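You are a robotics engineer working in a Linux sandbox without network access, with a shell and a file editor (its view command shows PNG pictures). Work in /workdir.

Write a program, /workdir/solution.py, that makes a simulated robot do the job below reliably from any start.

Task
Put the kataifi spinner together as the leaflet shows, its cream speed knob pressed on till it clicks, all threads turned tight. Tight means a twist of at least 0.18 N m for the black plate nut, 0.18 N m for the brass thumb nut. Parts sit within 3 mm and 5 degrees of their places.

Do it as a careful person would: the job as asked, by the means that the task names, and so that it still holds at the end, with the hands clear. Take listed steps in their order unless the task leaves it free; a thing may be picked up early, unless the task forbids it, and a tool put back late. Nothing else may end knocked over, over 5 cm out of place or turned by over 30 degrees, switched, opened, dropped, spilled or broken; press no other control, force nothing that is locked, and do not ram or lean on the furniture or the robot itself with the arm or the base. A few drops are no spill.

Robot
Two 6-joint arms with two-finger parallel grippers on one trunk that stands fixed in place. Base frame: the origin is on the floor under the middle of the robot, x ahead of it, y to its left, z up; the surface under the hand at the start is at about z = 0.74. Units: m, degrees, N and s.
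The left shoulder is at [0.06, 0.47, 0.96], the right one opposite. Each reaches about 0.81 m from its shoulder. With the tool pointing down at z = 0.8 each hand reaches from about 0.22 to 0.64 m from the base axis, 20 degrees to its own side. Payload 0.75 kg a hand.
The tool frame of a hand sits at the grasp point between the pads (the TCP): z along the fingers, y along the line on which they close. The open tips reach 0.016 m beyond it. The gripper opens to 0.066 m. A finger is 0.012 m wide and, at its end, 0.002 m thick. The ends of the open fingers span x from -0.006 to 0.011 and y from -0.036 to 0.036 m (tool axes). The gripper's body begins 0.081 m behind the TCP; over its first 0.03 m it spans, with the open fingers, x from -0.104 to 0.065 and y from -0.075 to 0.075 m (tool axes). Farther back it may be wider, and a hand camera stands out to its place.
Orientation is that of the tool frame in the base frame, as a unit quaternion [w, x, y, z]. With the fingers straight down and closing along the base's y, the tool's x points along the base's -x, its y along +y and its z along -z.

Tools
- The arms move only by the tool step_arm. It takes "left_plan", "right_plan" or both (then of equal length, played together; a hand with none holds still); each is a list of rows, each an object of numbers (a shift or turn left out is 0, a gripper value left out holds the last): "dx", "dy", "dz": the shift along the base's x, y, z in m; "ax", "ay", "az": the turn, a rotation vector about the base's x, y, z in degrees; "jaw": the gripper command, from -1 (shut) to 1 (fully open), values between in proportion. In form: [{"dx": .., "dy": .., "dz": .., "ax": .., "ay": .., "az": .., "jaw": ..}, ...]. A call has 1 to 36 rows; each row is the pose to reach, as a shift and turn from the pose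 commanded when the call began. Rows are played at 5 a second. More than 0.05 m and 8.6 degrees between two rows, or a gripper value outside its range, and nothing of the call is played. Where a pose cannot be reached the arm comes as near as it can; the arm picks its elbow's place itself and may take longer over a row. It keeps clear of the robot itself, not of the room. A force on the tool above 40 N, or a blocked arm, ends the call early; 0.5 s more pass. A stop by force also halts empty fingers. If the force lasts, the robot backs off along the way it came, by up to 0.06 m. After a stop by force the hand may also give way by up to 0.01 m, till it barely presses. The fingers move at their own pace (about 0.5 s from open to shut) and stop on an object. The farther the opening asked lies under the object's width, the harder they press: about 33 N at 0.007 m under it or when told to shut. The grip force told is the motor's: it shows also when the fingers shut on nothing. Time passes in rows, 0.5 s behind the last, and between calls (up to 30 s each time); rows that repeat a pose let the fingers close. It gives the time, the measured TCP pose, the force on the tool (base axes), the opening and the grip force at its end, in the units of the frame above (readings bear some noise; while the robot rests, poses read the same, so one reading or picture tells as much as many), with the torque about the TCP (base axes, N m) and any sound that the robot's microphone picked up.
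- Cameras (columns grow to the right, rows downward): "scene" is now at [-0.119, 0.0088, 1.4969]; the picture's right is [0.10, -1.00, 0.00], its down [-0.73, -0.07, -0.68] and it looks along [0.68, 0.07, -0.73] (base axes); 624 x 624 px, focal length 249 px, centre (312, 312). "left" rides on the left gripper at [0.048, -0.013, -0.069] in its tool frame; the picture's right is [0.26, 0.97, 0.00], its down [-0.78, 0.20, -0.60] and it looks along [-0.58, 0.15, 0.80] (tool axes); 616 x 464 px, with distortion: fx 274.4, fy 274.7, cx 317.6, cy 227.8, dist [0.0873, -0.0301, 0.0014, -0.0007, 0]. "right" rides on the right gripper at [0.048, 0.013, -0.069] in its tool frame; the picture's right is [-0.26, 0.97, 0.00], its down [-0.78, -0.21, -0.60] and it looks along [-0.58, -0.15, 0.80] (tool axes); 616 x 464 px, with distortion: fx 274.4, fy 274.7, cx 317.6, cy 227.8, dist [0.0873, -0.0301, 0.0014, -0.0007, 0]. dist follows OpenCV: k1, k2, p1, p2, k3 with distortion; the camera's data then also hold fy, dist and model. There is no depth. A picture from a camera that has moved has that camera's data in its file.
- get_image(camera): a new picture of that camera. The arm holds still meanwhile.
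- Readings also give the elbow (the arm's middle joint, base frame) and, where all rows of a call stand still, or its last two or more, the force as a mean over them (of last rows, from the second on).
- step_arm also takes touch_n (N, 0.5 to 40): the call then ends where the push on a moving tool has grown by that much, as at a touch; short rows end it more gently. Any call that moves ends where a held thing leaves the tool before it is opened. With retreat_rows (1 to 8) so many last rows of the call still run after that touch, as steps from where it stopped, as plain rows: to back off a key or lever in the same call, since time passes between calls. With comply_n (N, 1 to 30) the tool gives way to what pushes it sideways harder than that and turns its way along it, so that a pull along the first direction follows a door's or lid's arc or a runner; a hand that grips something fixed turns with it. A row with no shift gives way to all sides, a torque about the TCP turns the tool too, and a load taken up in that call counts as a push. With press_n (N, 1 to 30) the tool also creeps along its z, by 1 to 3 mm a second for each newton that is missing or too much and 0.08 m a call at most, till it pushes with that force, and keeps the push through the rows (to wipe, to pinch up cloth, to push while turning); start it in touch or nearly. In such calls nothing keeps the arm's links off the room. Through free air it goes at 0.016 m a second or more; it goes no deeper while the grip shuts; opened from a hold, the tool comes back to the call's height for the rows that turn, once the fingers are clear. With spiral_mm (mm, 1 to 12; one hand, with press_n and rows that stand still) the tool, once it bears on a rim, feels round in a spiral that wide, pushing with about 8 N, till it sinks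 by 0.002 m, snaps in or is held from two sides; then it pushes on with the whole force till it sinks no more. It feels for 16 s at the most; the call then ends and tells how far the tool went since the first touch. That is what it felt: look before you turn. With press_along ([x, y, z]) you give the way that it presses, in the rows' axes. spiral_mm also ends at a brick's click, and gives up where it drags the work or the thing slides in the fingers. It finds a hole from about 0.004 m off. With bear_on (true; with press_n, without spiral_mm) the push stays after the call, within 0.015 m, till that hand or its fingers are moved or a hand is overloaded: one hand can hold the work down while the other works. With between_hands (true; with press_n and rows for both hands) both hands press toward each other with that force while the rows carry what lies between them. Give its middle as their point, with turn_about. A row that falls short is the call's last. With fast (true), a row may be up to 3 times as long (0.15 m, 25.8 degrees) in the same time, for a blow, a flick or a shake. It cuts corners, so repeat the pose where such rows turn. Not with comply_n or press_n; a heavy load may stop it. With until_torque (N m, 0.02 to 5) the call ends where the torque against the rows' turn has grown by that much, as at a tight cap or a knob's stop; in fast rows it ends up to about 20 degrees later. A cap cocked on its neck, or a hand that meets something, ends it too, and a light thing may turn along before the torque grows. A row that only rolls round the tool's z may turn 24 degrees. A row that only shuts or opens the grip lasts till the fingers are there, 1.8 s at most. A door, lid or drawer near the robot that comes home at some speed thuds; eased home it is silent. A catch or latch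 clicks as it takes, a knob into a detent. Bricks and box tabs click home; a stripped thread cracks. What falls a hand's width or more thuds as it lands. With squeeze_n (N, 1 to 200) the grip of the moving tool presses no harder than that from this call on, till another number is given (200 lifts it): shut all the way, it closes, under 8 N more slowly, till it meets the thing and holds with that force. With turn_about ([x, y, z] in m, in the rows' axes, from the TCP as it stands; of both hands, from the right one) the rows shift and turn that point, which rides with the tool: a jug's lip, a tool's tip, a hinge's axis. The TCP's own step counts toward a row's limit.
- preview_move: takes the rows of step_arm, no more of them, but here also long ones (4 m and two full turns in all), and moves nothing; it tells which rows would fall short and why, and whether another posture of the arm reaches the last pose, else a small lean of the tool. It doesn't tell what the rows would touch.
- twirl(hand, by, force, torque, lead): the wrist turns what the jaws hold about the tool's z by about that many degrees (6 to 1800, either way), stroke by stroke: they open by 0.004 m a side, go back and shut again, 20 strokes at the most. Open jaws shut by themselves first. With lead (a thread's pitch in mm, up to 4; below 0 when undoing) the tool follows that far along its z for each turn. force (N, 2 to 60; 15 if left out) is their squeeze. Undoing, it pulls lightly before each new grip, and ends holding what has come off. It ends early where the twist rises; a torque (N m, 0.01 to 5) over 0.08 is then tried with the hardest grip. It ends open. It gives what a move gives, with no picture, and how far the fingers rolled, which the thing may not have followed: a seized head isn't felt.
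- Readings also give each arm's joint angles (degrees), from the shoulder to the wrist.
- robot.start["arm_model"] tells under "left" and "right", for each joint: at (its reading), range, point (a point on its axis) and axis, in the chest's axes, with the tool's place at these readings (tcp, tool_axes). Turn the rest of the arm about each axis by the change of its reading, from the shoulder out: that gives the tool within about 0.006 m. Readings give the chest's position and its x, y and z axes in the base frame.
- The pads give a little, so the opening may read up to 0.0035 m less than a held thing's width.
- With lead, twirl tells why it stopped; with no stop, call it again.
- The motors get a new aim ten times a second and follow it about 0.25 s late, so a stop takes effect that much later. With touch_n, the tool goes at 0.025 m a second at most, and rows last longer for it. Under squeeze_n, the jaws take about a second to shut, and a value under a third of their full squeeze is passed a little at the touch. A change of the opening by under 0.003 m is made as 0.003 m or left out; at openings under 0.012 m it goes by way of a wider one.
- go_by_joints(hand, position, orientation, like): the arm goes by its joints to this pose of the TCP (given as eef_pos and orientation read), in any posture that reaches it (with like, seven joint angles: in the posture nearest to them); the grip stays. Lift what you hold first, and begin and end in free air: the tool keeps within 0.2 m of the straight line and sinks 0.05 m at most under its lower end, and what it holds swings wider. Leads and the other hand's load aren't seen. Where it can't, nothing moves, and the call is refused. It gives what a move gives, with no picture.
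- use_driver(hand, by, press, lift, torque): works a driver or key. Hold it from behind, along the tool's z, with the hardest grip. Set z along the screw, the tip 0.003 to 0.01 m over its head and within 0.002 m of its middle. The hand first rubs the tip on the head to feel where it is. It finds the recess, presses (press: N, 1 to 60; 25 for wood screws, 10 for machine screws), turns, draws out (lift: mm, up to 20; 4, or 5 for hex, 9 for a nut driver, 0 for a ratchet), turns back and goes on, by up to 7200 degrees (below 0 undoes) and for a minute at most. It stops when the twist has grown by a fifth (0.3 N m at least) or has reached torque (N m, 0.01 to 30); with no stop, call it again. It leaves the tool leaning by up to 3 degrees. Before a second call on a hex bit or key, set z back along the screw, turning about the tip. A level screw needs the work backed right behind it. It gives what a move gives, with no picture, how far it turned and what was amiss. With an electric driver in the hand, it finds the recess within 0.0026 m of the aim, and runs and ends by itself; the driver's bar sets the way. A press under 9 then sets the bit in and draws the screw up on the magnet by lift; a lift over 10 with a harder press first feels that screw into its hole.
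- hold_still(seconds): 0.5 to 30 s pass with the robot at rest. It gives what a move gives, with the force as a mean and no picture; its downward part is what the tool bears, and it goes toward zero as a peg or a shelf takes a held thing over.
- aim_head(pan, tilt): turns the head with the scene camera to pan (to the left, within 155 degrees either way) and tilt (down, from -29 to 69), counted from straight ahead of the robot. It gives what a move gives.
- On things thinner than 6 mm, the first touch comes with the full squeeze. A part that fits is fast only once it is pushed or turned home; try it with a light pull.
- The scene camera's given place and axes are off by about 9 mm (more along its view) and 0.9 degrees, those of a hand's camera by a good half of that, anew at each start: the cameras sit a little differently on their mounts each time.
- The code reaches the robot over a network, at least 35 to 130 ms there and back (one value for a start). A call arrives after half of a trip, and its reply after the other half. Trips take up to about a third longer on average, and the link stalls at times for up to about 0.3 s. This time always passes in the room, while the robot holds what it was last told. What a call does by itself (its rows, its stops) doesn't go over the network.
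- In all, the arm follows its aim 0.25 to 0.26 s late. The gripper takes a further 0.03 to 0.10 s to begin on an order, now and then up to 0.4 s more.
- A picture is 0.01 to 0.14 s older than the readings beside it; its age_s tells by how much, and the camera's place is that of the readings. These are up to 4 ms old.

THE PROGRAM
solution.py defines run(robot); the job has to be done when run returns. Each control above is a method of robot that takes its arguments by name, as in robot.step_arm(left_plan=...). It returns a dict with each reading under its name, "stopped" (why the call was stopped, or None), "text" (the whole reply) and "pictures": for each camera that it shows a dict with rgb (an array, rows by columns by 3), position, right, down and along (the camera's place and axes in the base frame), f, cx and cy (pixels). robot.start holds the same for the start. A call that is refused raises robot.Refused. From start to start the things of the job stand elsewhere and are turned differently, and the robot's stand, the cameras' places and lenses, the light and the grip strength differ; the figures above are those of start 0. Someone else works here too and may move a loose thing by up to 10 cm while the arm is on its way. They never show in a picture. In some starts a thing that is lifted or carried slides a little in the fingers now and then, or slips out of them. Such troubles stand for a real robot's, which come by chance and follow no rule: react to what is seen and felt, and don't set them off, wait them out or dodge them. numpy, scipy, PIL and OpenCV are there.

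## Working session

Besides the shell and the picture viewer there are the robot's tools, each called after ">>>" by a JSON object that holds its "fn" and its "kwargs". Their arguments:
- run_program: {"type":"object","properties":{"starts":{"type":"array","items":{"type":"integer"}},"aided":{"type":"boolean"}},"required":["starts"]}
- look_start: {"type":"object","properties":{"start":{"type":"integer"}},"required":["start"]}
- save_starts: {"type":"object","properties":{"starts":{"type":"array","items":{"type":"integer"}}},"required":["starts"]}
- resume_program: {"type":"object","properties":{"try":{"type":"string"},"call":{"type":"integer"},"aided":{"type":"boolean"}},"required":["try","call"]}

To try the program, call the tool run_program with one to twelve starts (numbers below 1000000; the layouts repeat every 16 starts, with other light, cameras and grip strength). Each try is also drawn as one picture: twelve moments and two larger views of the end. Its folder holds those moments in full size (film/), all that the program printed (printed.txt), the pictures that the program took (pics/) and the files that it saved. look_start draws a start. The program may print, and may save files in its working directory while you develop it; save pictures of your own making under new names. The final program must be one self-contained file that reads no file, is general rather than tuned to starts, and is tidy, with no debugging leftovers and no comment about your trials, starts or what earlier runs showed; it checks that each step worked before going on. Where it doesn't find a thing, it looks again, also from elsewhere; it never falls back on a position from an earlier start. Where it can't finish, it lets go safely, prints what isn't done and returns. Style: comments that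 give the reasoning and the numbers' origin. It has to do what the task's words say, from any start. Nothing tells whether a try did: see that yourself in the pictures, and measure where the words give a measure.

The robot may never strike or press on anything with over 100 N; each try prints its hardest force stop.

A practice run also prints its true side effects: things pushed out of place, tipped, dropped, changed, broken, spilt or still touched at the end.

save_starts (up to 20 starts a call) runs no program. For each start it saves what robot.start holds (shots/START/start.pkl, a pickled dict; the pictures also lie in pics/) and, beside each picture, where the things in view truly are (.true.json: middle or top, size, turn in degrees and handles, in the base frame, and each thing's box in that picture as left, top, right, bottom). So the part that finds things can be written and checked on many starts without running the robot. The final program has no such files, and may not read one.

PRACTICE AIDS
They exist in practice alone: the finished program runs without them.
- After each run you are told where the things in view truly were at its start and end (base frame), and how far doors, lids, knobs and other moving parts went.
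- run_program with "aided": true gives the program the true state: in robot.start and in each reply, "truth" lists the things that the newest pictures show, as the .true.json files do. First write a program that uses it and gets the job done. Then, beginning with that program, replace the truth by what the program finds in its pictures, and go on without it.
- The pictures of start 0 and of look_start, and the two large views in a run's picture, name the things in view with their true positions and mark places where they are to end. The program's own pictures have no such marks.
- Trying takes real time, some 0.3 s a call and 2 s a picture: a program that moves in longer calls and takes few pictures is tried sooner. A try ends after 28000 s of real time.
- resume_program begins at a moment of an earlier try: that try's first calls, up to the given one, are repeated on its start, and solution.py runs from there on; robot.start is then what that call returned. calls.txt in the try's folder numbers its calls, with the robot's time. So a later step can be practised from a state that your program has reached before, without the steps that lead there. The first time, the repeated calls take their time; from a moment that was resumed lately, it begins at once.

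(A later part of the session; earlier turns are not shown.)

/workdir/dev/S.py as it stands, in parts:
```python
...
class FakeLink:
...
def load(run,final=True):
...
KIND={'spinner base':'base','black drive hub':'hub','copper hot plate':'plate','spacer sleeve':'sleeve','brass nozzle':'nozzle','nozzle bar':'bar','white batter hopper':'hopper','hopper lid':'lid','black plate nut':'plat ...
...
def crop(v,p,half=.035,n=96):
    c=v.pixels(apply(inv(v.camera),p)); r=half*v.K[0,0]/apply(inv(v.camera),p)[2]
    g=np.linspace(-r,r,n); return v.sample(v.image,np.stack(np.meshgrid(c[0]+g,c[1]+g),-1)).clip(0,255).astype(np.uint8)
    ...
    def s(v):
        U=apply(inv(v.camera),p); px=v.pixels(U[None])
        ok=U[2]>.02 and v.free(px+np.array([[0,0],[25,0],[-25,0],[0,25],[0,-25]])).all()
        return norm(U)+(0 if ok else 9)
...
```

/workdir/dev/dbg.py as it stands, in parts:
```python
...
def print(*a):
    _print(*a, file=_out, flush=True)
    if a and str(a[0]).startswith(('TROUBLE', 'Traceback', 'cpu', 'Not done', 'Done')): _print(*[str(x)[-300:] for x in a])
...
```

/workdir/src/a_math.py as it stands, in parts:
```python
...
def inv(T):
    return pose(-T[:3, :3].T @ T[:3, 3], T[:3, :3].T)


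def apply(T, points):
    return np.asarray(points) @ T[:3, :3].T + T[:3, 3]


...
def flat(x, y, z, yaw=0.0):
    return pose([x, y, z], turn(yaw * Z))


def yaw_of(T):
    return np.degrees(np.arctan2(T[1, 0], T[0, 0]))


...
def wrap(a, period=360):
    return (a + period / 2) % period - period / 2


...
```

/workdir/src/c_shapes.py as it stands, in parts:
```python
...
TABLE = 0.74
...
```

```bash
cd /workdir; cat dev/dbg.py; cat dev/resume.py; cat dev/t6.py; cat dev/S.py; cat dev/build.sh
```

```text
# ---- dev only: logging and snapshots
import pickle as _pk, time as _tm, base64 as _b64, zlib as _zl, traceback as _tb
LOG = {'calls': [], 'views': [], 'notes': [], 'snaps': []}
_call, _look, _run = Link.call, Eye.look, run
CALL0 = globals().get('CALL0', 0)
np.set_printoptions(suppress=True, linewidth=170, precision=2)
_print, _out = print, open('dbg.txt', 'w')
def print(*a):
    _print(*a, file=_out, flush=True)
    if a and str(a[0]).startswith(('TROUBLE', 'Traceback', 'cpu', 'Not done', 'Done')): _print(*[str(x)[-300:] for x in a])
def mmdeg(x): return (np.asarray(x) * [1000, 1000, 1000, 57.3, 57.3, 57.3]).round(1)
def dbg(*a, note=None, snap=None):
    if snap: globals()['snap'](snap)
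    if note is not None: LOG['notes'].append(note)
    if a: print(*a)
def ncall(): return CALL0 + len(LOG['calls'])
def _c(self, name, **kw):
    try: r = _call(self, name, **kw)
    except Trouble as e:
        LOG['calls'].append((name, kw, {'text': str(e)})); print('   >> REFUSED', ncall(), str(e)[:200]); raise
    LOG['calls'].append((name, kw, {k: v for k, v in r.items() if k != 'pictures'}))
    ex = [l for l in r['text'].split('\n') if l and not l.startswith(('left_', 'right_', 'chest', 'head', 'clock', 'left joints', 'right joints', 'taken', 'stops so far'))]
    if ex and name != 'get_image': print('   >>', ncall(), r.get('clock'), name, ' | '.join(ex)[:260])
    return r
def _l(self, picture=None):
    p = picture or self.arm.link.call('get_image', camera=self.arm.hand)['pictures'][self.arm.hand]
    v = _look(self, p); v.index = len(LOG['views'])
    LOG['views'].append(dict(hand=self.arm.hand, read=v.read, opening=v.opening, camera=v.camera, tool=v.tool, call=len(LOG['calls']),
        meta={k: x for k, x in p.items() if k != 'rgb'}, png=cv2.imencode('.jpg', np.asarray(p['rgb']), [cv2.IMWRITE_JPEG_QUALITY, 98, cv2.IMWRITE_JPEG_SAMPLING_FACTOR, cv2.IMWRITE_JPEG_SAMPLING_FACTOR_444])[1].tobytes()))
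    return v
Link.call, Eye.look = _c, _l
def _plain(o, skip): return {k: v for k, v in vars(o).items() if k not in skip}
def state_of(job):
    P = lambda p: p and dict(_plain(p, ('shape', 'berth')), berth=p.berth and vars(p.berth))
    return _pk.loads(_pk.dumps(dict(parts=[P(p) for p in job.parts], job={k: v for k, v in vars(job).items() if isinstance(v, (bool, int, float, dict, set, np.ndarray)) or k == 'lost'},
        hands=[dict(arm=_plain(h.arm, ('link',)), eye=_plain(h.eye, ('arm',)), held=P(h.held), hand=_plain(h, ('arm', 'eye', 'held', 'source')), source=h.source and vars(h.source)) for h in job.hands])))
def restore(job, s):
    def P(d):
        if d is None: return None
        p = Part(d['kind'], d['pose']); vars(p).update(d); vars(p).pop('fitted', 0)
        if p.berth: b = Berth.__new__(Berth); b.proud = 0; vars(b).update(p.berth); p.berth = b
        elif d.get('fitted'): p.berth = Berth(p.kind, p.pose, .04, seat=tuple(int(round(x)) for x in (inv(s['parts'][0]['pose']) @ p.pose)[:3, 3] / MM))
        return p
    job.parts = [P(d) for d in s['parts']]; job.base = job.parts[0]; vars(job).update(s['job'])
    for h, d in zip(job.hands, s['hands']):
        vars(h.arm).update(d['arm']); vars(h.eye).update(d['eye']); vars(h).update(d['hand']); h.held = P(d['held'])
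        if d.get('source'): h.source = Berth.__new__(Berth); vars(h.source).update(d['source'])
def snap(label):
    job = LOG['job']; LOG['snaps'].append((ncall(), label, state_of(job)))
    print(f'== {label} call {ncall()} t {job.link.readings["clock"]} view {len(LOG["views"])}')
_init = Job.__init__
def _i(self, robot):
    _init(self, robot); LOG['job'] = self
    if 'SNAP' in globals(): restore(self, _pk.loads(_zl.decompress(_b64.b64decode(SNAP))))
Job.__init__ = _i
def run(robot):
    try: (dev_run if 'dev_run' in globals() else _run)(robot)
    except Exception: print('Traceback', _tb.format_exc()[-1500:])
    finally:
        snap('end'); job = LOG.pop('job'); LOG['base'] = job.base and job.base.pose; LOG['truth0'] = robot.start.get('truth'); LOG['call0'] = CALL0
        LOG['arms'] = {h.name: (h.arm.offsets, h.arm.root, h.eye.mount) for h in job.hands}; LOG['woods'] = {h.name: h.eye.wood for h in job.hands}
        _pk.dump(LOG, open('log.pkl', 'wb')); print('cpu', round(_tm.process_time()), 'pictures', len(LOG['views']))
KIND={'spinner base':'base','black drive hub':'hub','copper hot plate':'plate','spacer sleeve':'sleeve','brass nozzle':'nozzle','nozzle bar':'bar','white batter hopper':'hopper','hopper lid':'lid','black plate nut':'plate nut','brass thumb nut':'thumb nut','cream speed knob':'knob'}
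def truth(part):
    """true foot of a part in the base's frame (mm), tilt, yaw"""
    job = LOG['job']
    ts = [c[2]['truth'] for c in LOG['calls'][::-1] if isinstance(c[2].get('truth'), list)] + [job.link.robot.start.get('truth') or []]
    b = next((o for t in ts for o in t if o['name'] == 'spinner base'), None)
    if b is None: return ''
    yb = b['yaw'] + 180 * (abs(wrap(b['yaw'] - yaw_of(job.base.pose))) > 90)
    B = inv(flat(*b['centre'][:2], TABLE, yb)); want = apply(inv(job.base.pose), part.middle)
    c = [o for o in ts[0] if KIND.get(o['name']) == part.kind]
    if not c: return 'T?'
    o = min(c, key=lambda o: norm(apply(B, o['centre']) - want)); p = apply(B, o['centre']) / MM
    return f"TRUE({p[0]:.0f},{p[1]:.0f},{p[2] - o['size'][2] / MM / 2:.1f}) tilt {o.get('tilt')} yaw {wrap(o['yaw'] - yb):.0f} base {b['centre'][:2]},{b['yaw']}"
"""usage: resume.py RUN CALL [extra files]: builds solution.py with the snapshot taken at that call"""
import sys,pickle,zlib,base64,glob
run,call=sys.argv[1],int(sys.argv[2])
L=pickle.load(open(f'/workdir/runs/{run}/log.pkl','rb'))
c,label,s=[x for x in L['snaps'] if x[0]==call][0]
src=''.join(open(f).read() for f in sorted(glob.glob('/workdir/src/[a-z]_*.py')))
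src+=f"\nCALL0 = {c}\nSNAP = {base64.b64encode(zlib.compress(pickle.dumps(s)))!r}\n"+''.join(open(f).read() for f in ['/workdir/dev/dbg.py']+sys.argv[3:])
open('/workdir/solution.py','w').write(src); print('resume',run,c,label)
from S import *
import sys
ims=[]
for a in sys.argv[1:]:
    if not a.isdigit(): L=load(a); continue
    i=int(a); v=L['view'](i); im=bright(v).copy(); im[v.blocked>0]=(im[v.blocked>0]*.8+[0,0,50]).astype(np.uint8)
    for n in L['notes']:
        if n[0]==i: draw(im,v,SHAPES[n[1]],inv(v.mount)@n[3])
    cv2.putText(im,str(i),(5,25),0,.8,(255,255,0),2); ims.append(cv2.resize(im,None,fx=.62,fy=.62,interpolation=cv2.INTER_AREA))
while len(ims)%3: ims.append(ims[0]*0)
cv2.imwrite('/workdir/v/a.png',np.vstack([np.hstack(ims[k:k+3]) for k in range(0,len(ims),3)])[...,::-1])
import glob,pickle,json,sys,time
for _f in sorted(glob.glob('/workdir/src/[a-z]_*.py')): exec(compile(open(_f).read(),_f,'exec'))
QUIET=False
def dbg(*a,**k):
    if a and not QUIET: print(*a)
def mmdeg(x): return (np.asarray(x)*[1000,1000,1000,57.3,57.3,57.3]).round(1)
from scipy.optimize import least_squares
BASE=SHAPES['base']
from sheet import sheet,plot
np.set_printoptions(suppress=True,linewidth=170,precision=2)
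def draw(im,view,shape,T,col=(255,0,255),k=1,hiding=(),origin=(0,0)):
    P,_,_,sh,_=shape.outline(inv(T)[:3,3]); U=apply(T,P); U=U[sh&(U[:,2]>.015)&(norm(U[:,:2])<1.5*U[:,2])]
    U=U[~crosses(np.zeros(3),U,placed(shape.solids,T)+list(hiding),.8*MM)]
    dots(im,view.pixels(U),col,k,origin)
def dots(im,px,col=(255,0,255),k=1,origin=(0,0)):
    for p in px:
        if np.abs(p).max()<3000: cv2.circle(im,tuple((((p-origin+.5)*k-.5)*16).astype(int).tolist()),int(12*max(1,k*.4)),col,-1,cv2.LINE_AA,4)
def bright(view,g=.8): return (255*(view.image.clip(0,255)/255)**g).astype(np.uint8)
class FakeLink:
    def __init__(s,r): s.readings=r
def load(run,final=True):
    L=pickle.load(open(f'/workdir/runs/{run}/log.pkl','rb'))
    import os
    if os.path.exists(f'/workdir/runs/{run}/cal.pkl'):
        c=pickle.load(open(f'/workdir/runs/{run}/cal.pkl','rb')); L['base']=c.pop('base'); L['arms']=c
    def view(i):
        d=L['views'][i]; rgb=cv2.imdecode(np.frombuffer(d['png'],np.uint8),1); v=View(dict(d['meta'],rgb=rgb)); off,root,M=L['arms'][d['hand']]
        v.hand=d['hand']; v.opening=d['opening']; v.read=d['read']; v.tool=root@forward(v.hand,d['read']+off); v.mount=M; v.camera=v.tool@M; v.index=i
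        v.block([(N,e+MM) for N,e in placed(finger_solids(v.opening),inv(M))]); return v
    L['wood']=dict(L.get('woods',{}))
    def view2(i):
        v=view(i)
        if v.hand not in L['wood']: L['wood'][v.hand]=wood_of([view(j) for j in range(4,min(20,len(L['views']))) if L['views'][j]['hand']==v.hand],L['base'])
        v.wood=L['wood'][v.hand]; return v
    L['view']=view2; return L
SURVEYS=sorted(p.split('/')[-1] for p in glob.glob('/workdir/runs/01[12]_*'))
KIND={'spinner base':'base','black drive hub':'hub','copper hot plate':'plate','spacer sleeve':'sleeve','brass nozzle':'nozzle','nozzle bar':'bar','white batter hopper':'hopper','hopper lid':'lid','black plate nut':'plate nut','brass thumb nut':'thumb nut','cream speed knob':'knob'}
def truths(L,upto=None):
    """things seen in any call, with 'T': rough pose of the foot in my calibrated frame"""
    seen=[]
    for t in [L['truth0']]+[c[2].get('truth') for c in L['calls'][:upto]]:
        for o in (t if isinstance(t,list) else []):
            if 'centre' in o and not any(s['name']==o['name'] and norm(np.subtract(s['centre'],o['centre']))<.004 for s in seen): seen.append(dict(o))
    b=[o for o in seen if o['name']=='spinner base'][0]; yb=b['yaw']
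    if abs(wrap(yb-yaw_of(L['base'])))>90: yb+=180
    M=L['base']@inv(flat(*b['centre'][:2],TABLE,yb))
    for o in seen: o['kind']=KIND.get(o['name'],o['name']); o['T']=M@flat(*o['centre'][:2],o['foot_top_z'][0],o['yaw']); o['p']=apply(M,o['centre'])
    return seen
def crop(v,p,half=.035,n=96):
    c=v.pixels(apply(inv(v.camera),p)); r=half*v.K[0,0]/apply(inv(v.camera),p)[2]
    g=np.linspace(-r,r,n); return v.sample(v.image,np.stack(np.meshgrid(c[0]+g,c[1]+g),-1)).clip(0,255).astype(np.uint8)
def best_view(V,p):
    def s(v):
        U=apply(inv(v.camera),p); px=v.pixels(U[None])
        ok=U[2]>.02 and v.free(px+np.array([[0,0],[25,0],[-25,0],[0,25],[0,-25]])).all()
        return norm(U)+(0 if ok else 9)
    return min(V,key=s)
def wood_of(V,base):
    cs=[]
    for v in V:
        px=v.grid(8).reshape(-1,2); d=v.rays(px)@v.camera[:3,:3].T; P=v.camera[:3,3]+d*((TABLE-v.camera[2,3])/np.minimum(d[:,2],-1e-3))[:,None]
        b=P-base[:3,3]; ok=v.free(px)&(b[:,0]>-.26)&(b[:,0]<.15)&(np.abs(b[:,1])<.5)
        c=np.stack(chroma(v.sample(v.image,px[ok])),-1); cs.append(c[(c[:,0]>-.05)&(c[:,1]<-.12)])
    return np.median(np.concatenate(cs),0)

def param_fit(build,p0,groups,iters=(8,5,3,2,2),vs=.5,free_rot=False):
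    """groups: list of (pose guess, [views]); each group has x,y,yaw; each view a shift with prior vs mm"""
    p=np.array(p0,float); n=len(p); G=len(groups); nv=sum(len(g[1]) for g in groups); x=np.r_[p,np.zeros(3*G+3*nv)]
    def poses(x):
        out=[];j=n+3*G
        for g,(T,V) in enumerate(groups):
            a=x[n+3*g:n+3*g+3]; T=pose(T[:3,3]+[a[0]*MM,a[1]*MM,0],turn(a[2]*Z)@T[:3,:3])
            for v in V: out.append((v,inv(v.camera)@pose(x[j:j+3]*MM)@T)); j+=3
        return out
    for reach in iters:
        sh=build(*x[:n]); F=[v.find_edges(sh,T,reach) for v,T in poses(x)]; ne=len(sh.edges)
        def res(y):
            sh=build(*y[:n]); assert len(sh.edges)==ne
            r=[Fit.misses(sh,v,T,*f)[0]*np.sqrt(f[2])/.4 for (v,T),f in zip(poses(y),F)]
            return np.concatenate(r+[y[n+3*G:]/vs*2,y[n:n+3*G]/20,(y[:n]-p)/2])
        s=least_squares(res,x,loss='cauchy',f_scale=max(1,reach/2),diff_step=None,max_nfev=25); x=s.x
    cov=np.linalg.inv(s.jac.T@s.jac); print('params',x[:n].round(2),'+-',np.sqrt(np.diag(cov))[:n].round(2),'med res px',(np.median(np.abs(s.fun))*.4).round(2))
    return build(*x[:n]),poses(x)
def overlay(v,shape,T,half,n=200,centre=None):
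    p=apply(T,shape.skin.mean(0) if centre is None else centre); c=v.pixels(p); r=half*v.K[0,0]/p[2]; g=np.linspace(-r,r,n)
    im=v.sample(bright(v),np.stack(np.meshgrid(c[0]+g,c[1]+g),-1),cv2.INTER_CUBIC).copy()
    i,planes,w=v.find_edges(shape,T,2); px=v.pixels(apply(T,shape.outline(inv(T)[:3,3])[0][i])); px=(px-c+r)/(2*r)*(n-1)
    dots(im,px[w>0],(255,0,255)); dots(im,px[w==0],(0,255,255)); return im

def replay(run,st=None):
    """eyes with fresh arms + raw views of a survey run"""
    L=load(run); eyes={}
    for h in SIDE:
        e=Eye(Arm(None,h)); eyes[h]=e
    def mk(i):
        d=L['views'][i]; e=eyes[d['hand']]; v=View(dict(d['meta'],rgb=cv2.imdecode(np.frombuffer(d['png'],np.uint8),1))); v.eye,v.read,v.opening,v.hand,v.index=e,d['read'],d['opening'],d['hand'],i
        e.locate(v); v.block([(N,x+MM) for N,x in placed(finger_solids(v.opening),inv(e.mount))]); return v
    F=[mk(i) for i in range(4)]
    for h,e in eyes.items(): assert e.find_mount([v for v in F if v.hand==h])
    return L,eyes,mk
#!/bin/bash
# usage: dev/build.sh [extra files]  -> solution.py
cd /workdir; cat src/[a-z]_*.py "$@" > solution.py
```

```bash
cd /workdir; sed -n 409,478p runs/025_start62/dbg.txt | cut -c1-190; cat runs/025_start62/printed.txt | tail -5
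```

```text
choose thumb nut 1.0 ('left', 'thumb nut', 'direct')
   confirm 187 (0.58, 18, array([-0.2,  0.6, -0.8, -0. , -0. ,  0. ]))
pick thumb nut left 1.0 lean 25 cam low [-65.  53.  67. -11.  36.  23.] 43
   confirm 188 (1.0, 30, array([ 0.3, -0.3, -1. , -0. , -0. , -0. ]))
   closed 0.0262 29.0 [-0.9 -1.   0.2  0.3 -0.2  0.2]
   >> 1151 1970.9 step_arm stopped in row 5 (left hand): the held thing left the tool; the commanded pose is now the measured one
== trouble call 1151 t 1970.9 view 189
TROUBLE stopped in row 5 (left hand): the held thing left the tool; the commanded pose is now the measured one 
   SLIPPED thumb nut 0.0 [ 0.3  -0.1   0.81]
search ['thumb nut'] [ 0.22 -0.24] [0.44 0.04] 8
== after thumb nut call 1171 t 1993.4 view 195
choose thumb nut 1.2 ('left', 'thumb nut', 'direct')
   confirm 195 (0.65, 20, array([ 0. ,  0. , -0.3, -0. , -0. ,  0. ]))
pick thumb nut left 1.2 lean 25 cam low [-65.  52.  68. -11.  36.  22.] 43
   confirm 196 (0.97, 30, array([ 0.2, -0.6, -0.1, -0. , -0.1, -0. ]))
   closed 0.0256 28.8 [0.2 0.2 0.7 0.  0.2 0.1]
   in hand 197 0.89 16 [-0.1  0.1 -0.2 -0.  -0.2  0. ]
   >> 1190 2024.6 step_arm stopped in row 8 (left hand): the held thing left the tool; the commanded pose is now the measured one
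== trouble call 1190 t 2024.6 view 198
TROUBLE stopped in row 8 (left hand): the held thing left the tool; the commanded pose is now the measured one 
   SLIPPED thumb nut 0.0 [ 0.34 -0.11  0.86]
search ['thumb nut'] [ 0.22 -0.25] [0.48 0.03] 8
search ['thumb nut'] [ 0.22 -0.53] [0.7  0.63] 4
== after thumb nut call 1263 t 2113.4 view 221
choose thumb nut 1.9 ('left', 'thumb nut', 'direct')
   confirm 221 (0.68, 21, array([-1.1, -0.4,  0.4,  0. ,  0. ,  0. ]))
pick thumb nut left 1.9 lean 30 cam low [-65.  55.  65. -15.  32.  25.] 43
   confirm 222 (0.77, 24, array([ 0.7, -0.4,  0.7,  0. , -0. ,  0. ]))
   closed 0.026 29.3 [ 1.3  0.4  1.4 -0.1  0.1  0.1]
   in hand 223 0.94 16 [-1.7  0.1 -0.9  0.   0.8 -0. ]
   in hand 224 0.94 16 [ 0.1  0.   0.   0.   0.3 -0. ]
   base 224 0.7 30 [-0.1 -1.   0.1 -0.1 -0.  -0.4]
   BASE MOVED
== over thumb nut call 1287 t 2148.2 view 225
      at [-0.6 -0.1 18.8 -0.   0.1 -0. ] [-3.2, 1.3, 2.4]
      at [ 2.3  0.  16.9  0.  -0.9 -0.3] [1.2, -0.1, 5.9]
   >> 1289 2167.8 step_arm the left tool went since the first touch: [0.0052, -0.0021, -0.0007]
      at [ 8.1  0.7 16.1 -0.5 -1.4 -0.3] [-2.7, 1.4, 8.1]
   in hand 225 0.88 15 [-0.1  0.  -0.7 -0.   1.5  0. ]
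      at [ 8.   1.2 16.7  1.  -1.2 -0.3] [-2.7, 1.4, 8.1]
   in hand 226 1.0 17 [ 0. -0. -0. -0. -0.  0.]
   base 226 0.8 30 [ 0.2  1.1  0.6 -0.   0.  -0. ]
   BASE MOVED
== over thumb nut call 1297 t 2173.8 view 227
      at [-0.3 -0.4 17.3 -0.  -0.   0.1] [1.7, -1.6, 3.4]
      at [ 0.6 -0.5 17.1 -0.5 -0.3  0.3] [0.5, -0.2, 5.6]
   >> 1299 2193.2 step_arm the left tool went since the first touch: [0.0055, -0.0008, 0.0]
      at [ 6.2  1.7 16.8 -0.6 -0.9  1.1] [10.0, -2.0, 10.4]
   in hand 227 1.0 17 [-0.  -0.  -0.1  0.   0.8 -0. ]
      at [ 6.1  1.9 16.9  0.2 -0.7  1.1] [10.0, -2.0, 10.4]
   in hand 228 0.94 16 [-0.   0.   0.2 -0.  -0.4  0. ]
   base 228 0.73 30 [ 0.1 -0.5  0.6 -0.1  0.  -0.1]
== over thumb nut call 1307 t 2199.0 view 229
      at [-0.5  0.3 16.9 -0.1  0.1  0.1] [5.8, -2.6, 1.7]
      at [ 1.2 -0.  17.  -0.6 -0.6  0.1] [0.3, -1.1, 4.9]
   >> 1309 2218.8 step_arm the left tool went since the first touch: [0.0053, -0.0009, 0.0001]
      at [ 6.4  1.8 16.9 -0.7 -1.4  0.4] [-6.6, 1.4, 5.8]
   in hand 229 1.0 17 [ 0.   0.  -0.2  0.   0.5 -0. ]
      at [ 6.4  2.  17.  -0.2 -1.3  0.4] [-6.6, 1.4, 5.8]
== trouble call 1312 t 2221.0 view 230
TROUBLE the thumb nut does not go into its place 
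   in hand 230 0.94 16 [ 0.  -0.  -0.1  0.   0.6 -0. ]
   in hand 231 1.0 17 [ 0.1  0.  -0.2  0.  -0.6 -0. ]
== over thumb nut call 1322 t 2232.1 view 232
      at [-0.6  0.4  2.6  0.1  0.3  0.1] [-11.7, 2.0, 5.2]
      at [ 0.7 -0.4  2.4 -0.1  0.2  0.3] [-6.7, 1.8, 6.4]
   in hand 232 1.0 17 [ 0.2 -0.1 -0.2 -0.  -0.4  0. ]
      at [ 0.6 -0.1  2.4 -0.5  0.2  0.3] [-6.7, 1.8, 6.4]
choose thumb nut 1.0 ('left', 'thumb nut', 'direct')
   confirm 233 (0.68, 21, array([ 0.1,  0.7, -0.5, -0. , -0. , -0. ]))
TROUBLE the thumb nut does not go into its place 
TROUBLE the thumb nut does not go into its place 
TROUBLE the thumb nut does not go into its place 
Not done: thumb nut, lid, knob (the thumb nut does not go into its place).
cpu 173 pictures 329
```

```bash
cd /workdir/dev; export OMP_NUM_THREADS=1; cat > t20.py <<'E'
# crops of a kind's part in given views, by truth position:  t20.py RUN NAME i j ...
from S import *
L=load(sys.argv[1]); name=sys.argv[2]; ims=[]
b=[o for o in L['truth0'] if o['name']=='spinner base'][0]; yb=b['yaw']+180*(abs(wrap(b['yaw']-yaw_of(L['base'])))>90); M=L['base']@inv(flat(*b['centre'][:2],TABLE,yb))
for i in map(int,sys.argv[3:]):
    v=L['view'](i); t=L['calls'][L['views'][i]['call']-1][2].get('truth') or []
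    for o in t:
        if KIND.get(o['name'])==name:
            print(i,{k:o[k] for k in o if k in('centre','tilt','yaw','size')})
            ims.append(crop(v,apply(M,o['centre']),max(o['size'])*.9,200))
while len(ims)%5: ims.append(ims[0]*0)
cv2.imwrite('/workdir/v/a.png',np.vstack([np.hstack(ims[k:k+5]) for k in range(0,len(ims),5)])[...,::-1])
E
python t20.py 025_start62 "thumb nut" 187 188 195 196 221 222 233 234
```

```text
187 {'centre': [0.303, -0.105, 0.752], 'size': [0.027, 0.027, 0.024], 'yaw': -74.0, 'tilt': 0}
187 {'centre': [0.502, -0.09, 0.888], 'size': [0.027, 0.027, 0.024], 'yaw': 20.0, 'tilt': 0}
188 {'centre': [0.303, -0.105, 0.752], 'size': [0.027, 0.027, 0.024], 'yaw': -74.0, 'tilt': 0}
188 {'centre': [0.502, -0.09, 0.888], 'size': [0.027, 0.027, 0.024], 'yaw': 20.0, 'tilt': 0}
195 {'centre': [0.3, -0.104, 0.752], 'size': [0.027, 0.027, 0.024], 'yaw': -68.0, 'tilt': 0}
195 {'centre': [0.502, -0.09, 0.888], 'size': [0.027, 0.027, 0.024], 'yaw': 20.0, 'tilt': 0}
196 {'centre': [0.3, -0.104, 0.752], 'size': [0.027, 0.027, 0.024], 'yaw': -68.0, 'tilt': 0}
196 {'centre': [0.502, -0.09, 0.888], 'size': [0.027, 0.027, 0.024], 'yaw': 20.0, 'tilt': 0}
221 {'centre': [0.307, -0.126, 0.752], 'size': [0.027, 0.027, 0.024], 'yaw': -43.0, 'tilt': 180}
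221 {'centre': [0.502, -0.09, 0.888], 'size': [0.027, 0.027, 0.024], 'yaw': 20.0, 'tilt': 0}
222 {'centre': [0.307, -0.126, 0.752], 'size': [0.027, 0.027, 0.024], 'yaw': -43.0, 'tilt': 180}
222 {'centre': [0.502, -0.09, 0.888], 'size': [0.027, 0.027, 0.024], 'yaw': 20.0, 'tilt': 0}
```

View /workdir/v/a.png

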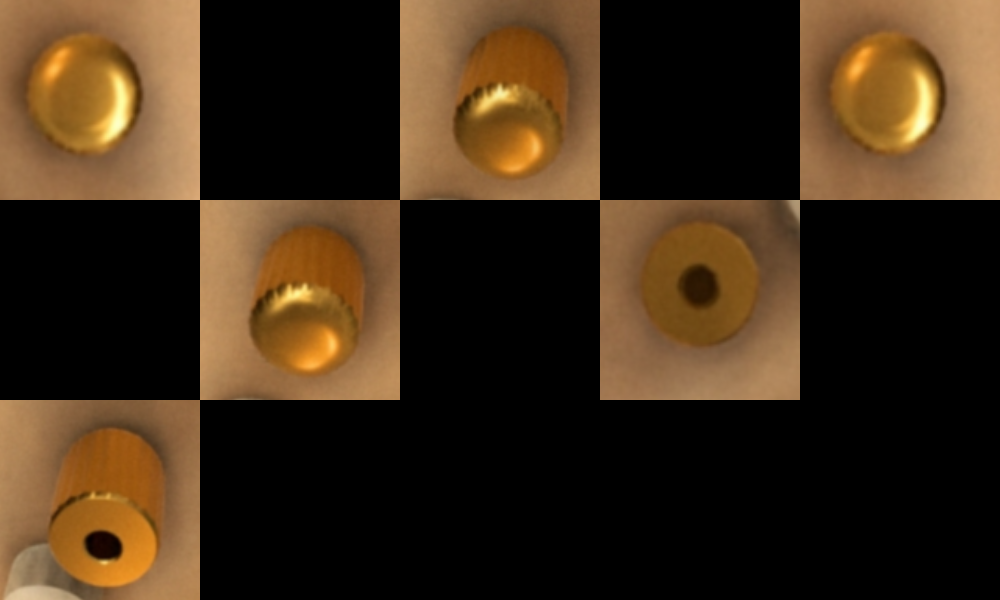

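```bash
cd /workdir; grep -H "SLIPPED" runs/0*/dbg.txt | cut -c1-120; for r in runs/024_* runs/025_*; do echo -n "$(basename $r): picks $(grep -c '^pick' $r/dbg.txt) slips $(grep -c SLIPPED $r/dbg.txt) rack $(grep -c '^pick rack' $r/dbg.txt); "; done; echo; grep -n "SLIPPED" -B14 -A12 runs/025_start56/dbg.txt | cut -c1-170
```

```text
runs/025_start56/dbg.txt:   SLIPPED bar 0.0 [0.41 0.05 0.9 ]
runs/025_start57/dbg.txt:   SLIPPED sleeve 0.0 [0.53 0.28 0.84]
runs/025_start57/dbg.txt:   SLIPPED hopper 0.0 [ 0.52 -0.2   0.84]
runs/025_start62/dbg.txt:   SLIPPED sleeve 0.0 [0.34 0.21 0.84]
runs/025_start62/dbg.txt:   SLIPPED nozzle 0.0 [ 0.34 -0.02  0.81]
runs/025_start62/dbg.txt:   SLIPPED nozzle 0.0 [0.37 0.01 0.84]
runs/025_start62/dbg.txt:   SLIPPED thumb nut 0.0 [ 0.3  -0.1   0.81]
runs/025_start62/dbg.txt:   SLIPPED thumb nut 0.0 [ 0.34 -0.11  0.86]
024_start32: picks 24 slips 0 rack 2; 024_start33: picks 23 slips 0 rack 2; 024_start34: picks 24 slips 0 rack 2; 024_start35: picks 2 slips 0 rack 0; 024_start37: picks 14 slips 0 rack 1; 024_start38: picks 24 slips 0 rack 2; 024_start39: picks 26 slips 0 rack 2; 024_start40: picks 8 slips 0 rack 0; 024_start43: picks 22 slips 0 rack 2; 024_start44: picks 24 slips 0 rack 2; 024_start46: picks 22 slips 0 rack 2; 024_start47: picks 23 slips 0 rack 2; 025_start50: picks 23 slips 0 rack 2; 025_start51: picks 22 slips 0 rack 2; 025_start52: picks 23 slips 0 rack 2; 025_start53: picks 24 slips 0 rack 2; 025_start55: picks 24 slips 0 rack 2; 025_start56: picks 9 slips 1 rack 0; 025_start57: picks 28 slips 2 rack 2; 025_start58: picks 22 slips 0 rack 2; 025_start59: picks 22 slips 0 rack 2; 025_start61: picks 21 slips 0 rack 2; 025_start62: picks 32 slips 5 rack 2; 025_start63: picks 22 slips 0 rack 2; 
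166-== over bar call 664 t 1032.2 view 139
167-      at [-0.4  1.3  0.5  0.3  0.2  0.2] [-7.4, -12.3, 0.1]
168-   in hand 139 0.69 49 [-0.1 -0.   0.1  0.1  0.2  0.1]
169-      at [-0.4  1.3  0.4  0.5 -0.1  0.1] [-7.4, -12.3, 0.1]
170-== after bar call 667 t 1034.5 view 140
171-choose bar 1.8 ('left', 'bar', 'direct')
172-   confirm 140 (0.98, 105, array([ 0.8, -0.3,  0.3, -0. , -0. ,  0.1]))
173-pick bar left 1.7 lean 25 cam low [-51.  33. 100. -30.  30.  61.] 56
174-   confirm 141 (0.93, 91, array([-0.7,  0.7,  0.2, -0.1, -0.2, -0. ]))
175-   closed 0.0396 31.2 [-0.4  0.8 -0.3 -0.2 -0.1 -0.1]
176-   in hand 142 0.91 86 [ 0.5  0.1 -0.9  0.   0.2 -0. ]
177-   >> 685 1062.1 step_arm heard: thud, thud | stopped in row 5 (left hand): the held thing left the tool; the commanded pose is now the measured one
178-== trouble call 685 t 1062.1 view 143
179-TROUBLE stopped in row 5 (left hand): the held thing left the tool; the commanded pose is now the measured one 
180:   SLIPPED bar 0.0 [0.41 0.05 0.9 ]
181-search ['bar'] [ 0.27 -0.09] [0.55 0.19] 8
182-   recheck [144, 145, 146, 147, 148, 149, 150, 151, 152, 153, 154, 156] nozzle 0.0 147
183-   LOST nozzle [0.36 0.21 0.75]
184-search ['bar', 'nozzle'] [ 0.23 -0.51] [0.71 0.65] 4
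185-== after bar call 778 t 1163.7 view 173
186-   base 173 0.92 74 [ 0.1  0.   0.1 -0.1 -0.   0. ]
187-   SEAT bar 173 0.2 29 [-0.3 -0.5 11.6  0.   0.4  1.9] TRUE(25,-114,15.0) tilt 90 yaw -179 base [0.507, 0.074],-89.0
188-   base 174 0.89 72 [-0.2 -0.8 -0.3 -0.   0.   0. ]
189-   BASE MOVED
190-   SEAT bar 174 0.18 22 [24.7 -0.1 29.3 -0.1 -1.1 -1.6] TRUE(25,-114,15.0) tilt 90 yaw -179 base [0.507, 0.074],-89.0
191-   base 175 0.8 91 [ 0.1  0.6  0.1 -0.1 -0.1 -0. ]
192-   SEAT bar 175 0.25 40 [-16.    0.5  32.3  -0.7   1.9  -2.3] TRUE(25,-114,15.0) tilt 90 yaw -179 base [0.507, 0.074],-89.0
```

```bash
cd /workdir/dev; export OMP_NUM_THREADS=1; cat planv.py; cat dry.py; cat ed.py; python - <<'E'
import pickle
L=pickle.load(open('/workdir/runs/025_start56/log.pkl','rb'))
print([(s[0],s[1]) for s in L['snaps']][-8:], len(L['views']))
E
```

```text
"""planv.py RUN:CALL ... plan views of snapshots"""
from S import *
def planv(parts,room=None,cells=None,k=1000,leaflet=None):
    im=np.full((520,1200,3),235,np.uint8); b=parts[0].pose[:2,3]
    P=lambda p:np.c_[600-(p[:,1]-b[1])*k,220-(p[:,0]-b[0])*k].astype(np.int32)
    if room is not None:
        for p in P(cells[room<=0]): cv2.circle(im,tuple(p.tolist()),1,(160,160,160),-1)
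    for p in sorted(parts,key=lambda p:p.top[2] if p.kind!='base' else 0):
        h=cv2.convexHull(P(apply(p.pose,p.shape.skin))); cv2.polylines(im,[h],True,(0,120,0) if p.fitted else (0,0,0),1)
        if not p.fitted: cv2.putText(im,p.kind,tuple((P(p.middle[None])[0]+[4,0]).tolist()),0,.38,(200,0,0),1)
    return im
if __name__=='__main__':
    src=open('dbg.py').read(); ims=[]
    for n in sys.argv[1:]:
        D=pickle.load(open(f'/workdir/runs/{n.split(":")[0]}/log.pkl','rb')); st=[s for s in D['snaps'] if s[0]<=int(n.split(':')[1])][-1][2]
        parts=[]
        for d in st['parts']:
            p=Part(d['kind'],d['pose']); parts.append(p)
            if d['berth']: p.berth=Berth.__new__(Berth); vars(p.berth).update(d['berth'])
        ims.append(planv(parts,st['job'].get('room'),st['job'].get('cells')))
    cv2.imwrite('/workdir/v/a.png',cv2.resize(np.vstack(ims),None,fx=.85,fy=.85,interpolation=cv2.INTER_AREA)[...,::-1])
"""kinematic dry run of the whole job on the surveyed layouts: dry.py [-v] index..."""
import S as _S, traceback
from S import *
import t3
G=vars(_S); VERB='-v' in sys.argv; OUT=[]
def dbg(*a,**k):
    if a and VERB and not str(a[0]).startswith('  '): print(*a)
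    if a and a[0] in('TROUBLE',): OUT.append(f'<{a[1]} {a[2][-400:]}>')
    if a and a[0]=='pick': OUT.append(a[1][:2]+a[2][0].upper())
    if a and a[0]=='press_home': OUT.append(f'press:{a[1]}{a[2]}/{a[4]}')
    if a and a[0] in('shove','tighten'): OUT.append(f'{a[0]}:{a[2][0].upper()}{a[3]:g}')
G['dbg']=dbg; G['truth']=lambda p:''
class F:
    def __init__(s,guess,*a): s.pose,s.share,s.count,s.total=guess,.9,50,55
G['Fit']=F; G['best_fit']=lambda g,*a:F(g[len(g)//2]); G['fit_part']=lambda part,*a,**k:F(part.pose); G['square_turn']=lambda p,v:yaw_of(p.pose)
Arm.aim_for=lambda s,q,way:q
class V: index=0
def look(s,picture=None):
    v=V(); v.tool=s.arm.tool; v.camera=v.tool@s.mount; return v
Eye.look=look
class L:
    def __init__(s): s.q={h:PARKED*(MIRROR if h=='right' else 1)*1. for h in SIDE}; s.o={h:.066 for h in SIDE}; s.g={h:0 for h in SIDE}; s.t=0; s.strokes=0; s.upd(); s.job=None
    def upd(s):
        r={}
        for h in SIDE:
            T=forward(h,s.q[h]); g=SIDE[h]; r[h+'_eef_pos']=T[:3,3]; r[h+'_orientation']=np.roll(Rotation.from_matrix(T[:3,:3]).as_quat(),1)
            r[h+'_joint angles']=np.insert(s.q[h]*[-g,1,1,-g,1,-g],2,0); r[h+'_opening']=s.o[h]; r[h+'_grip_force']=s.g[h]; r[h+'_force']=r[h+'_torque']=[0,0,0]
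        s.readings=r
    def goto(s,h,T):
        q=inverse(h,T); assert not np.isnan(q).any(),'unreachable'; s.q[h]=q
    def call(s,name,**k):
        text,stop='',None; s.t+=.8
        if name=='go_by_joints': s.goto(k['hand'],pose(k['position'],Rotation.from_quat(np.roll(k['orientation'],-1)).as_matrix()))
        for hand in s.job.hands:
            h=hand.name
            if h+'_plan' not in k: continue
            C=P=forward(h,s.q[h]); rows=k[h+'_plan']; m=3 if k.get('fast') else 1; assert 1<=len(rows)<=36
            if 'until_torque' in k:
                s.strokes+=1
                if s.strokes>3: rows,stop=rows[:1],'the torque grew'
                if s.strokes>5: s.strokes=0
            for r in rows:
                T=pose(C[:3,3]+[r.get(x,0) for x in('dx','dy','dz')],turn([r.get(x,0) for x in('ax','ay','az')])@C[:3,:3]); s.t+=.2
                assert norm((T-P)[:3,3])<=.05*m and norm(turn_vector(T[:3,:3]@P[:3,:3].T))<=8.6*m,'long row'; P=T; s.goto(h,T)
                if 'jaw' in r:
                    s.o[h]=(r['jaw']+1)/2*FULL_OPENING; s.g[h]=0
                    if r['jaw']==-1:
                        d,w=min((norm(apply(p.pose,HOLDS[k][1]*MM*Z)-apply(T,PADS[:3,3])),HOLDS[k][0]) for p in s.job.parts[1:] for k in [p.kind]+['shank']*(p.kind=='nozzle')); s.g[h]=30
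                        if d<.012: s.o[h]=w*MM-.001
            if 'press_n' in k and 'until_torque' not in k:
                if hand.held: s.goto(h,raised(T,-min(.08,(T@hand.in_hand-s.job.aim)[2,3]))); s.t+=4
                else: s.heard=['snap']
        s.upd(); return dict(s.readings,stopped=stop,text=text)
_lower=Mover.lower
def lower(s,hand,berth,place): s.aim=raised(place,berth.proud); return _lower(s,hand,berth,place)
Mover.lower=lower
_shove=Mover.shove
def shove(s,part):
    _shove(s,part); part.pose=pose(s.off_the_wall(part))@part.pose; s.parts.append(part); s.lost=[]
Mover.shove=shove; L.last=0
Bench.search=lambda s,**k:None; G['_tb']=traceback
src=open('dbg.py').read(); exec(src[src.index('def restore'):src.index('def snap(')],G)
def job_at(run,call):
    D=pickle.load(open(f'/workdir/runs/{run}/log.pkl','rb')); st=[s for s in D['snaps'] if s[0]<=call][-1][2]
    job=Job.__new__(Job); job.link=L(); job.link.job=job; job.hands=[Hand(job.link,x) for x in SIDE]; job.rng=np.random.default_rng(0); G['restore'](job,st)
    job.hands=[Hand(job.link,x) for x in SIDE]; job.lost=[]; job.failures=0; return job
for n in [a for a in sys.argv[1:] if a!='-v' and __name__=='__main__']:
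    if ':' in n: r=n; job=job_at(n.split(':')[0],int(n.split(':')[1]))
    else: r=SURVEYS[int(n)]; job=t3.offline(r); job.link=L(); job.link.job=job; job.hands=[Hand(job.link,x) for x in SIDE]; job.lost=[]
    OUT.clear(); t0=time.time()
    try:
        for step in [st for st in STEPS if job.loose(st[0]) or any(p.kind==st[0] and not p.fast for p in job.parts)]:
            have=sum(p.kind==step[0] for p in job.parts); job.do_step((step[0],step[1] if have==len(step[1]) else step[1][:have])+step[2:]); OUT.append('|')
        job.stand_down()
    except Exception: OUT.append(traceback.format_exc()[-700:])
    print(n,r[9:],' '.join(OUT),f'sim {job.link.t:.0f} cpu {time.time()-t0:.0f}',flush=True)
def sub(p, a, b):
    p='/workdir/src/'+p.removesuffix('.py')+'.py' if '/' not in p else p
    s=open(p).read(); assert s.count(a)==1,(p,a,s.count(a)); open(p,'w').write(s.replace(a,b))
def cut(p, a, b, new):
    p='/workdir/src/'+p.removesuffix('.py')+'.py' if '/' not in p else p
    s=open(p).read(); assert s.count(a)==1,(p,a,s.count(a)); i=s.index(a); j=s.index(b,i) if b else len(s); open(p,'w').write(s[:i]+new+s[j:])
[(664, 'over bar'), (667, 'after bar'), (685, 'trouble'), (778, 'after bar'), (911, 'trouble'), (1044, 'trouble'), (1176, 'trouble'), (1232, 'end')] 318
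```

```bash
cd /workdir; for r in runs/024_* runs/025_*; do echo "$(basename $r): $(grep -h '^pick lid\|TROUBLE.*lid' $r/dbg.txt | sed 's/\[.*//; s/pick lid //' | tr '\n' ';')"; done; grep -h "TROUBLE" runs/025_*/dbg.txt | sed 's/[0-9]\+/N/g' | cut -c1-80 | sort | uniq -c | sort -rn; awk '/^pick lid/{f=1} f' runs/025_start52/dbg.txt | head -40 | cut -c1-150
```

```text
024_start32: right 1.5 lean 10 cam low ;left 2.5 lean 30 cam low ;
024_start33: right 1.6 lean 15 cam low ;left 1.7 lean 25 cam low ;
024_start34: right 1.5 lean 15 cam low ;left 1.5 lean 20 cam low ;
024_start35: 
024_start37: 
024_start38: right 1.4 lean 15 cam low ;
024_start39: right 1.5 lean 15 cam low ;
024_start40: 
024_start43: right 2.7 lean 20 cam high ;
024_start44: right 3.3 lean 20 cam low ;
024_start46: right 4.5 lean 50 cam low ;
024_start47: right 6.6 lean 50 cam low ;
025_start50: right 1.4 lean 15 cam low ;left 1.5 lean 20 cam low ;
025_start51: right 2.1 lean 25 cam low ;
025_start52: right 0.9 lean 0 cam high ;left 3.9 lean 50 cam low ;TROUBLE the lid does not go into its place ;left 4.5 lean 45 cam low ;
025_start53: right 3.6 lean 30 cam high ;
025_start55: right 1.5 lean 15 cam low ;
025_start56: 
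025_start57: right 1.5 lean 15 cam low ;left 2.4 lean 30 cam low ;
025_start58: right 3.7 lean 50 cam low ;
025_start59: right 2.7 lean 20 cam high ;
025_start61: right 2.0 lean 20 cam low ;
025_start62: 
025_start63: right 6.8 lean 50 cam low ;
      9 TROUBLE the thumb nut does not go into its place 
      8 TROUBLE the thumb nut is not yet down and tight 
      6 TROUBLE stopped in row N (left hand): the held thing left the tool; the commande
      3 TROUBLE cannot find the bar 
      2 TROUBLE the bar lay too near the base 
      2 TROUBLE stopped in row N (right hand): the held thing left the tool; the command
      1 TROUBLE the plate nut is not where it was 
      1 TROUBLE the plate nut did not come between the fingers 
      1 TROUBLE the nozzle lay too near the base 
      1 TROUBLE the nozzle is not where it was 
      1 TROUBLE the nozzle is not on its seat 
      1 TROUBLE the lid does not go into its place 
      1 TROUBLE the hub is not where it was 
      1 TROUBLE stopped in row N (left hand): the force on the tool passed its limit at 
      1 TROUBLE found no clear way 
pick lid right 0.9 lean 0 cam high [  7.  33. 100.  -0.  46.  -6.] 30
   confirm 158 (0.87, 52, array([-0. ,  0.8, -0.4,  0.1, -0. ,  0.2]))
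   closed 0.0133 26.7 [-0.   0.6  0.3 -0.2  0.1  0.7]
   in hand 159 0.66 27 [ 0.3  0.1  0.2  0.  -0.3  0. ]
   in hand 160 0.68 28 [ 0.3  0.1 -0.4  0.1  0.1  0.1]
== over lid call 2029 t 4401.8 view 161
      at [-0.6  0.1  2.3  0.2  0.2  0.2] [0.5, -1.8, 2.8]
      at [ 0.8 -1.  -0.3 -0.1 -0.2  0.1] [1.9, 1.5, 8.1]
   in hand 161 0.68 28 [-1.4 -0.1  0.2  0.1  0.3  0.2]
      at [ 2.1 -1.1 -0.5 -0.2  0.1 -0. ] [1.9, 1.5, 8.1]
== after lid call 2034 t 4407.0 view 162
choose lid 3.9 ('left', 'lid', 'direct')
   confirm 162 (0.84, 59, array([-0.3, -0.3, -0.8,  0.1,  0.1, -0. ]))
pick lid left 3.9 lean 50 cam low [-51.  42.  91. -83.  29. 110.] 30
   confirm 163 (0.72, 44, array([-0.8, -0.3, -0.4,  0. ,  0. , -0. ]))
   closed 0.0133 26.1 [-0.2  1.2 -0.4  0.  -0.2  0.1]
   in hand 164 0.53 17 [-3.3  0.6  2.  -0.5 -0.7  0.3]
   in hand 165 0.69 22 [-1.3 -0.4  4.   0.2 -0.  -0.5]
   base 165 1.0 2 [-0.5  0.5 -0.2  0.   0.   0.1]
== over lid call 2073 t 4460.2 view 166
      at [ 0.7 -0.3  8.7 -0.2 -0.2  0. ] [-13.6, 7.9, -1.1]
      at [-0.6 -3.3  5.6 -0.8  0.4  0.4] [2.9, -0.9, 6.0]
   >> 2075 4472.3 step_arm the left tool went since the first touch: [-0.004, 0.0006, -0.0026] | stopped in row 6 (left hand): it sank and bears again
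      at [-1.1  0.1  3.4 -1.8  1.4  1. ] [-12.1, 6.7, -1.4]
      at [-2.4 -1.2  3.1 -2.3  2.   1. ] [2.4, -0.9, 6.2]
   in hand 166 0.65 22 [ 1.3 -0.2 -2.3  0.3  2.8  0. ]
      at [ 1.3 -0.9  3.2 -2.1 -0.8  0.8] [2.4, -0.9, 6.2]
   in hand 167 0.6 21 [-1.6 -0.   1.8  0.2  0.9  0.5]
   base 167 0.0 1 [0. 0. 0. 0. 0. 0.]
== over lid call 2084 t 4481.5 view 168
      at [ 0.4 -0.   8.6 -0.2 -0.  -0. ] [2.8, -0.4, 2.7]
      at [-0.9 -0.3  3.3 -0.2  0.4  0.1] [-3.0, 1.0, 5.0]
   in hand 168 0.51 20 [-2.7 -0.3  6.  -0.   2.  -0.4]
      at [-6.6  0.1  1.7  0.1 -1.6  0.3] [-3.0, 1.0, 5.0]
   in hand 169 0.51 20 [ 0.  -0.1  0.2  0.   0.  -0.1]
   base 169 0.0 0 [0. 0. 0. 0. 0. 0.]
== over lid call 2093 t 4491.1 view 170
      at [-0.1 -0.3  9.5 -0.2 -0.  -0. ] [13.4, -6.6, -0.8]
      at [-1.7 -1.   1.9 -1.4  1.  -0.1] [5.8, -1.4, 7.0]
   in hand 170 0.74 28 [-0.5  0.4 -2.5 -0.5  2.4  0.3]
```

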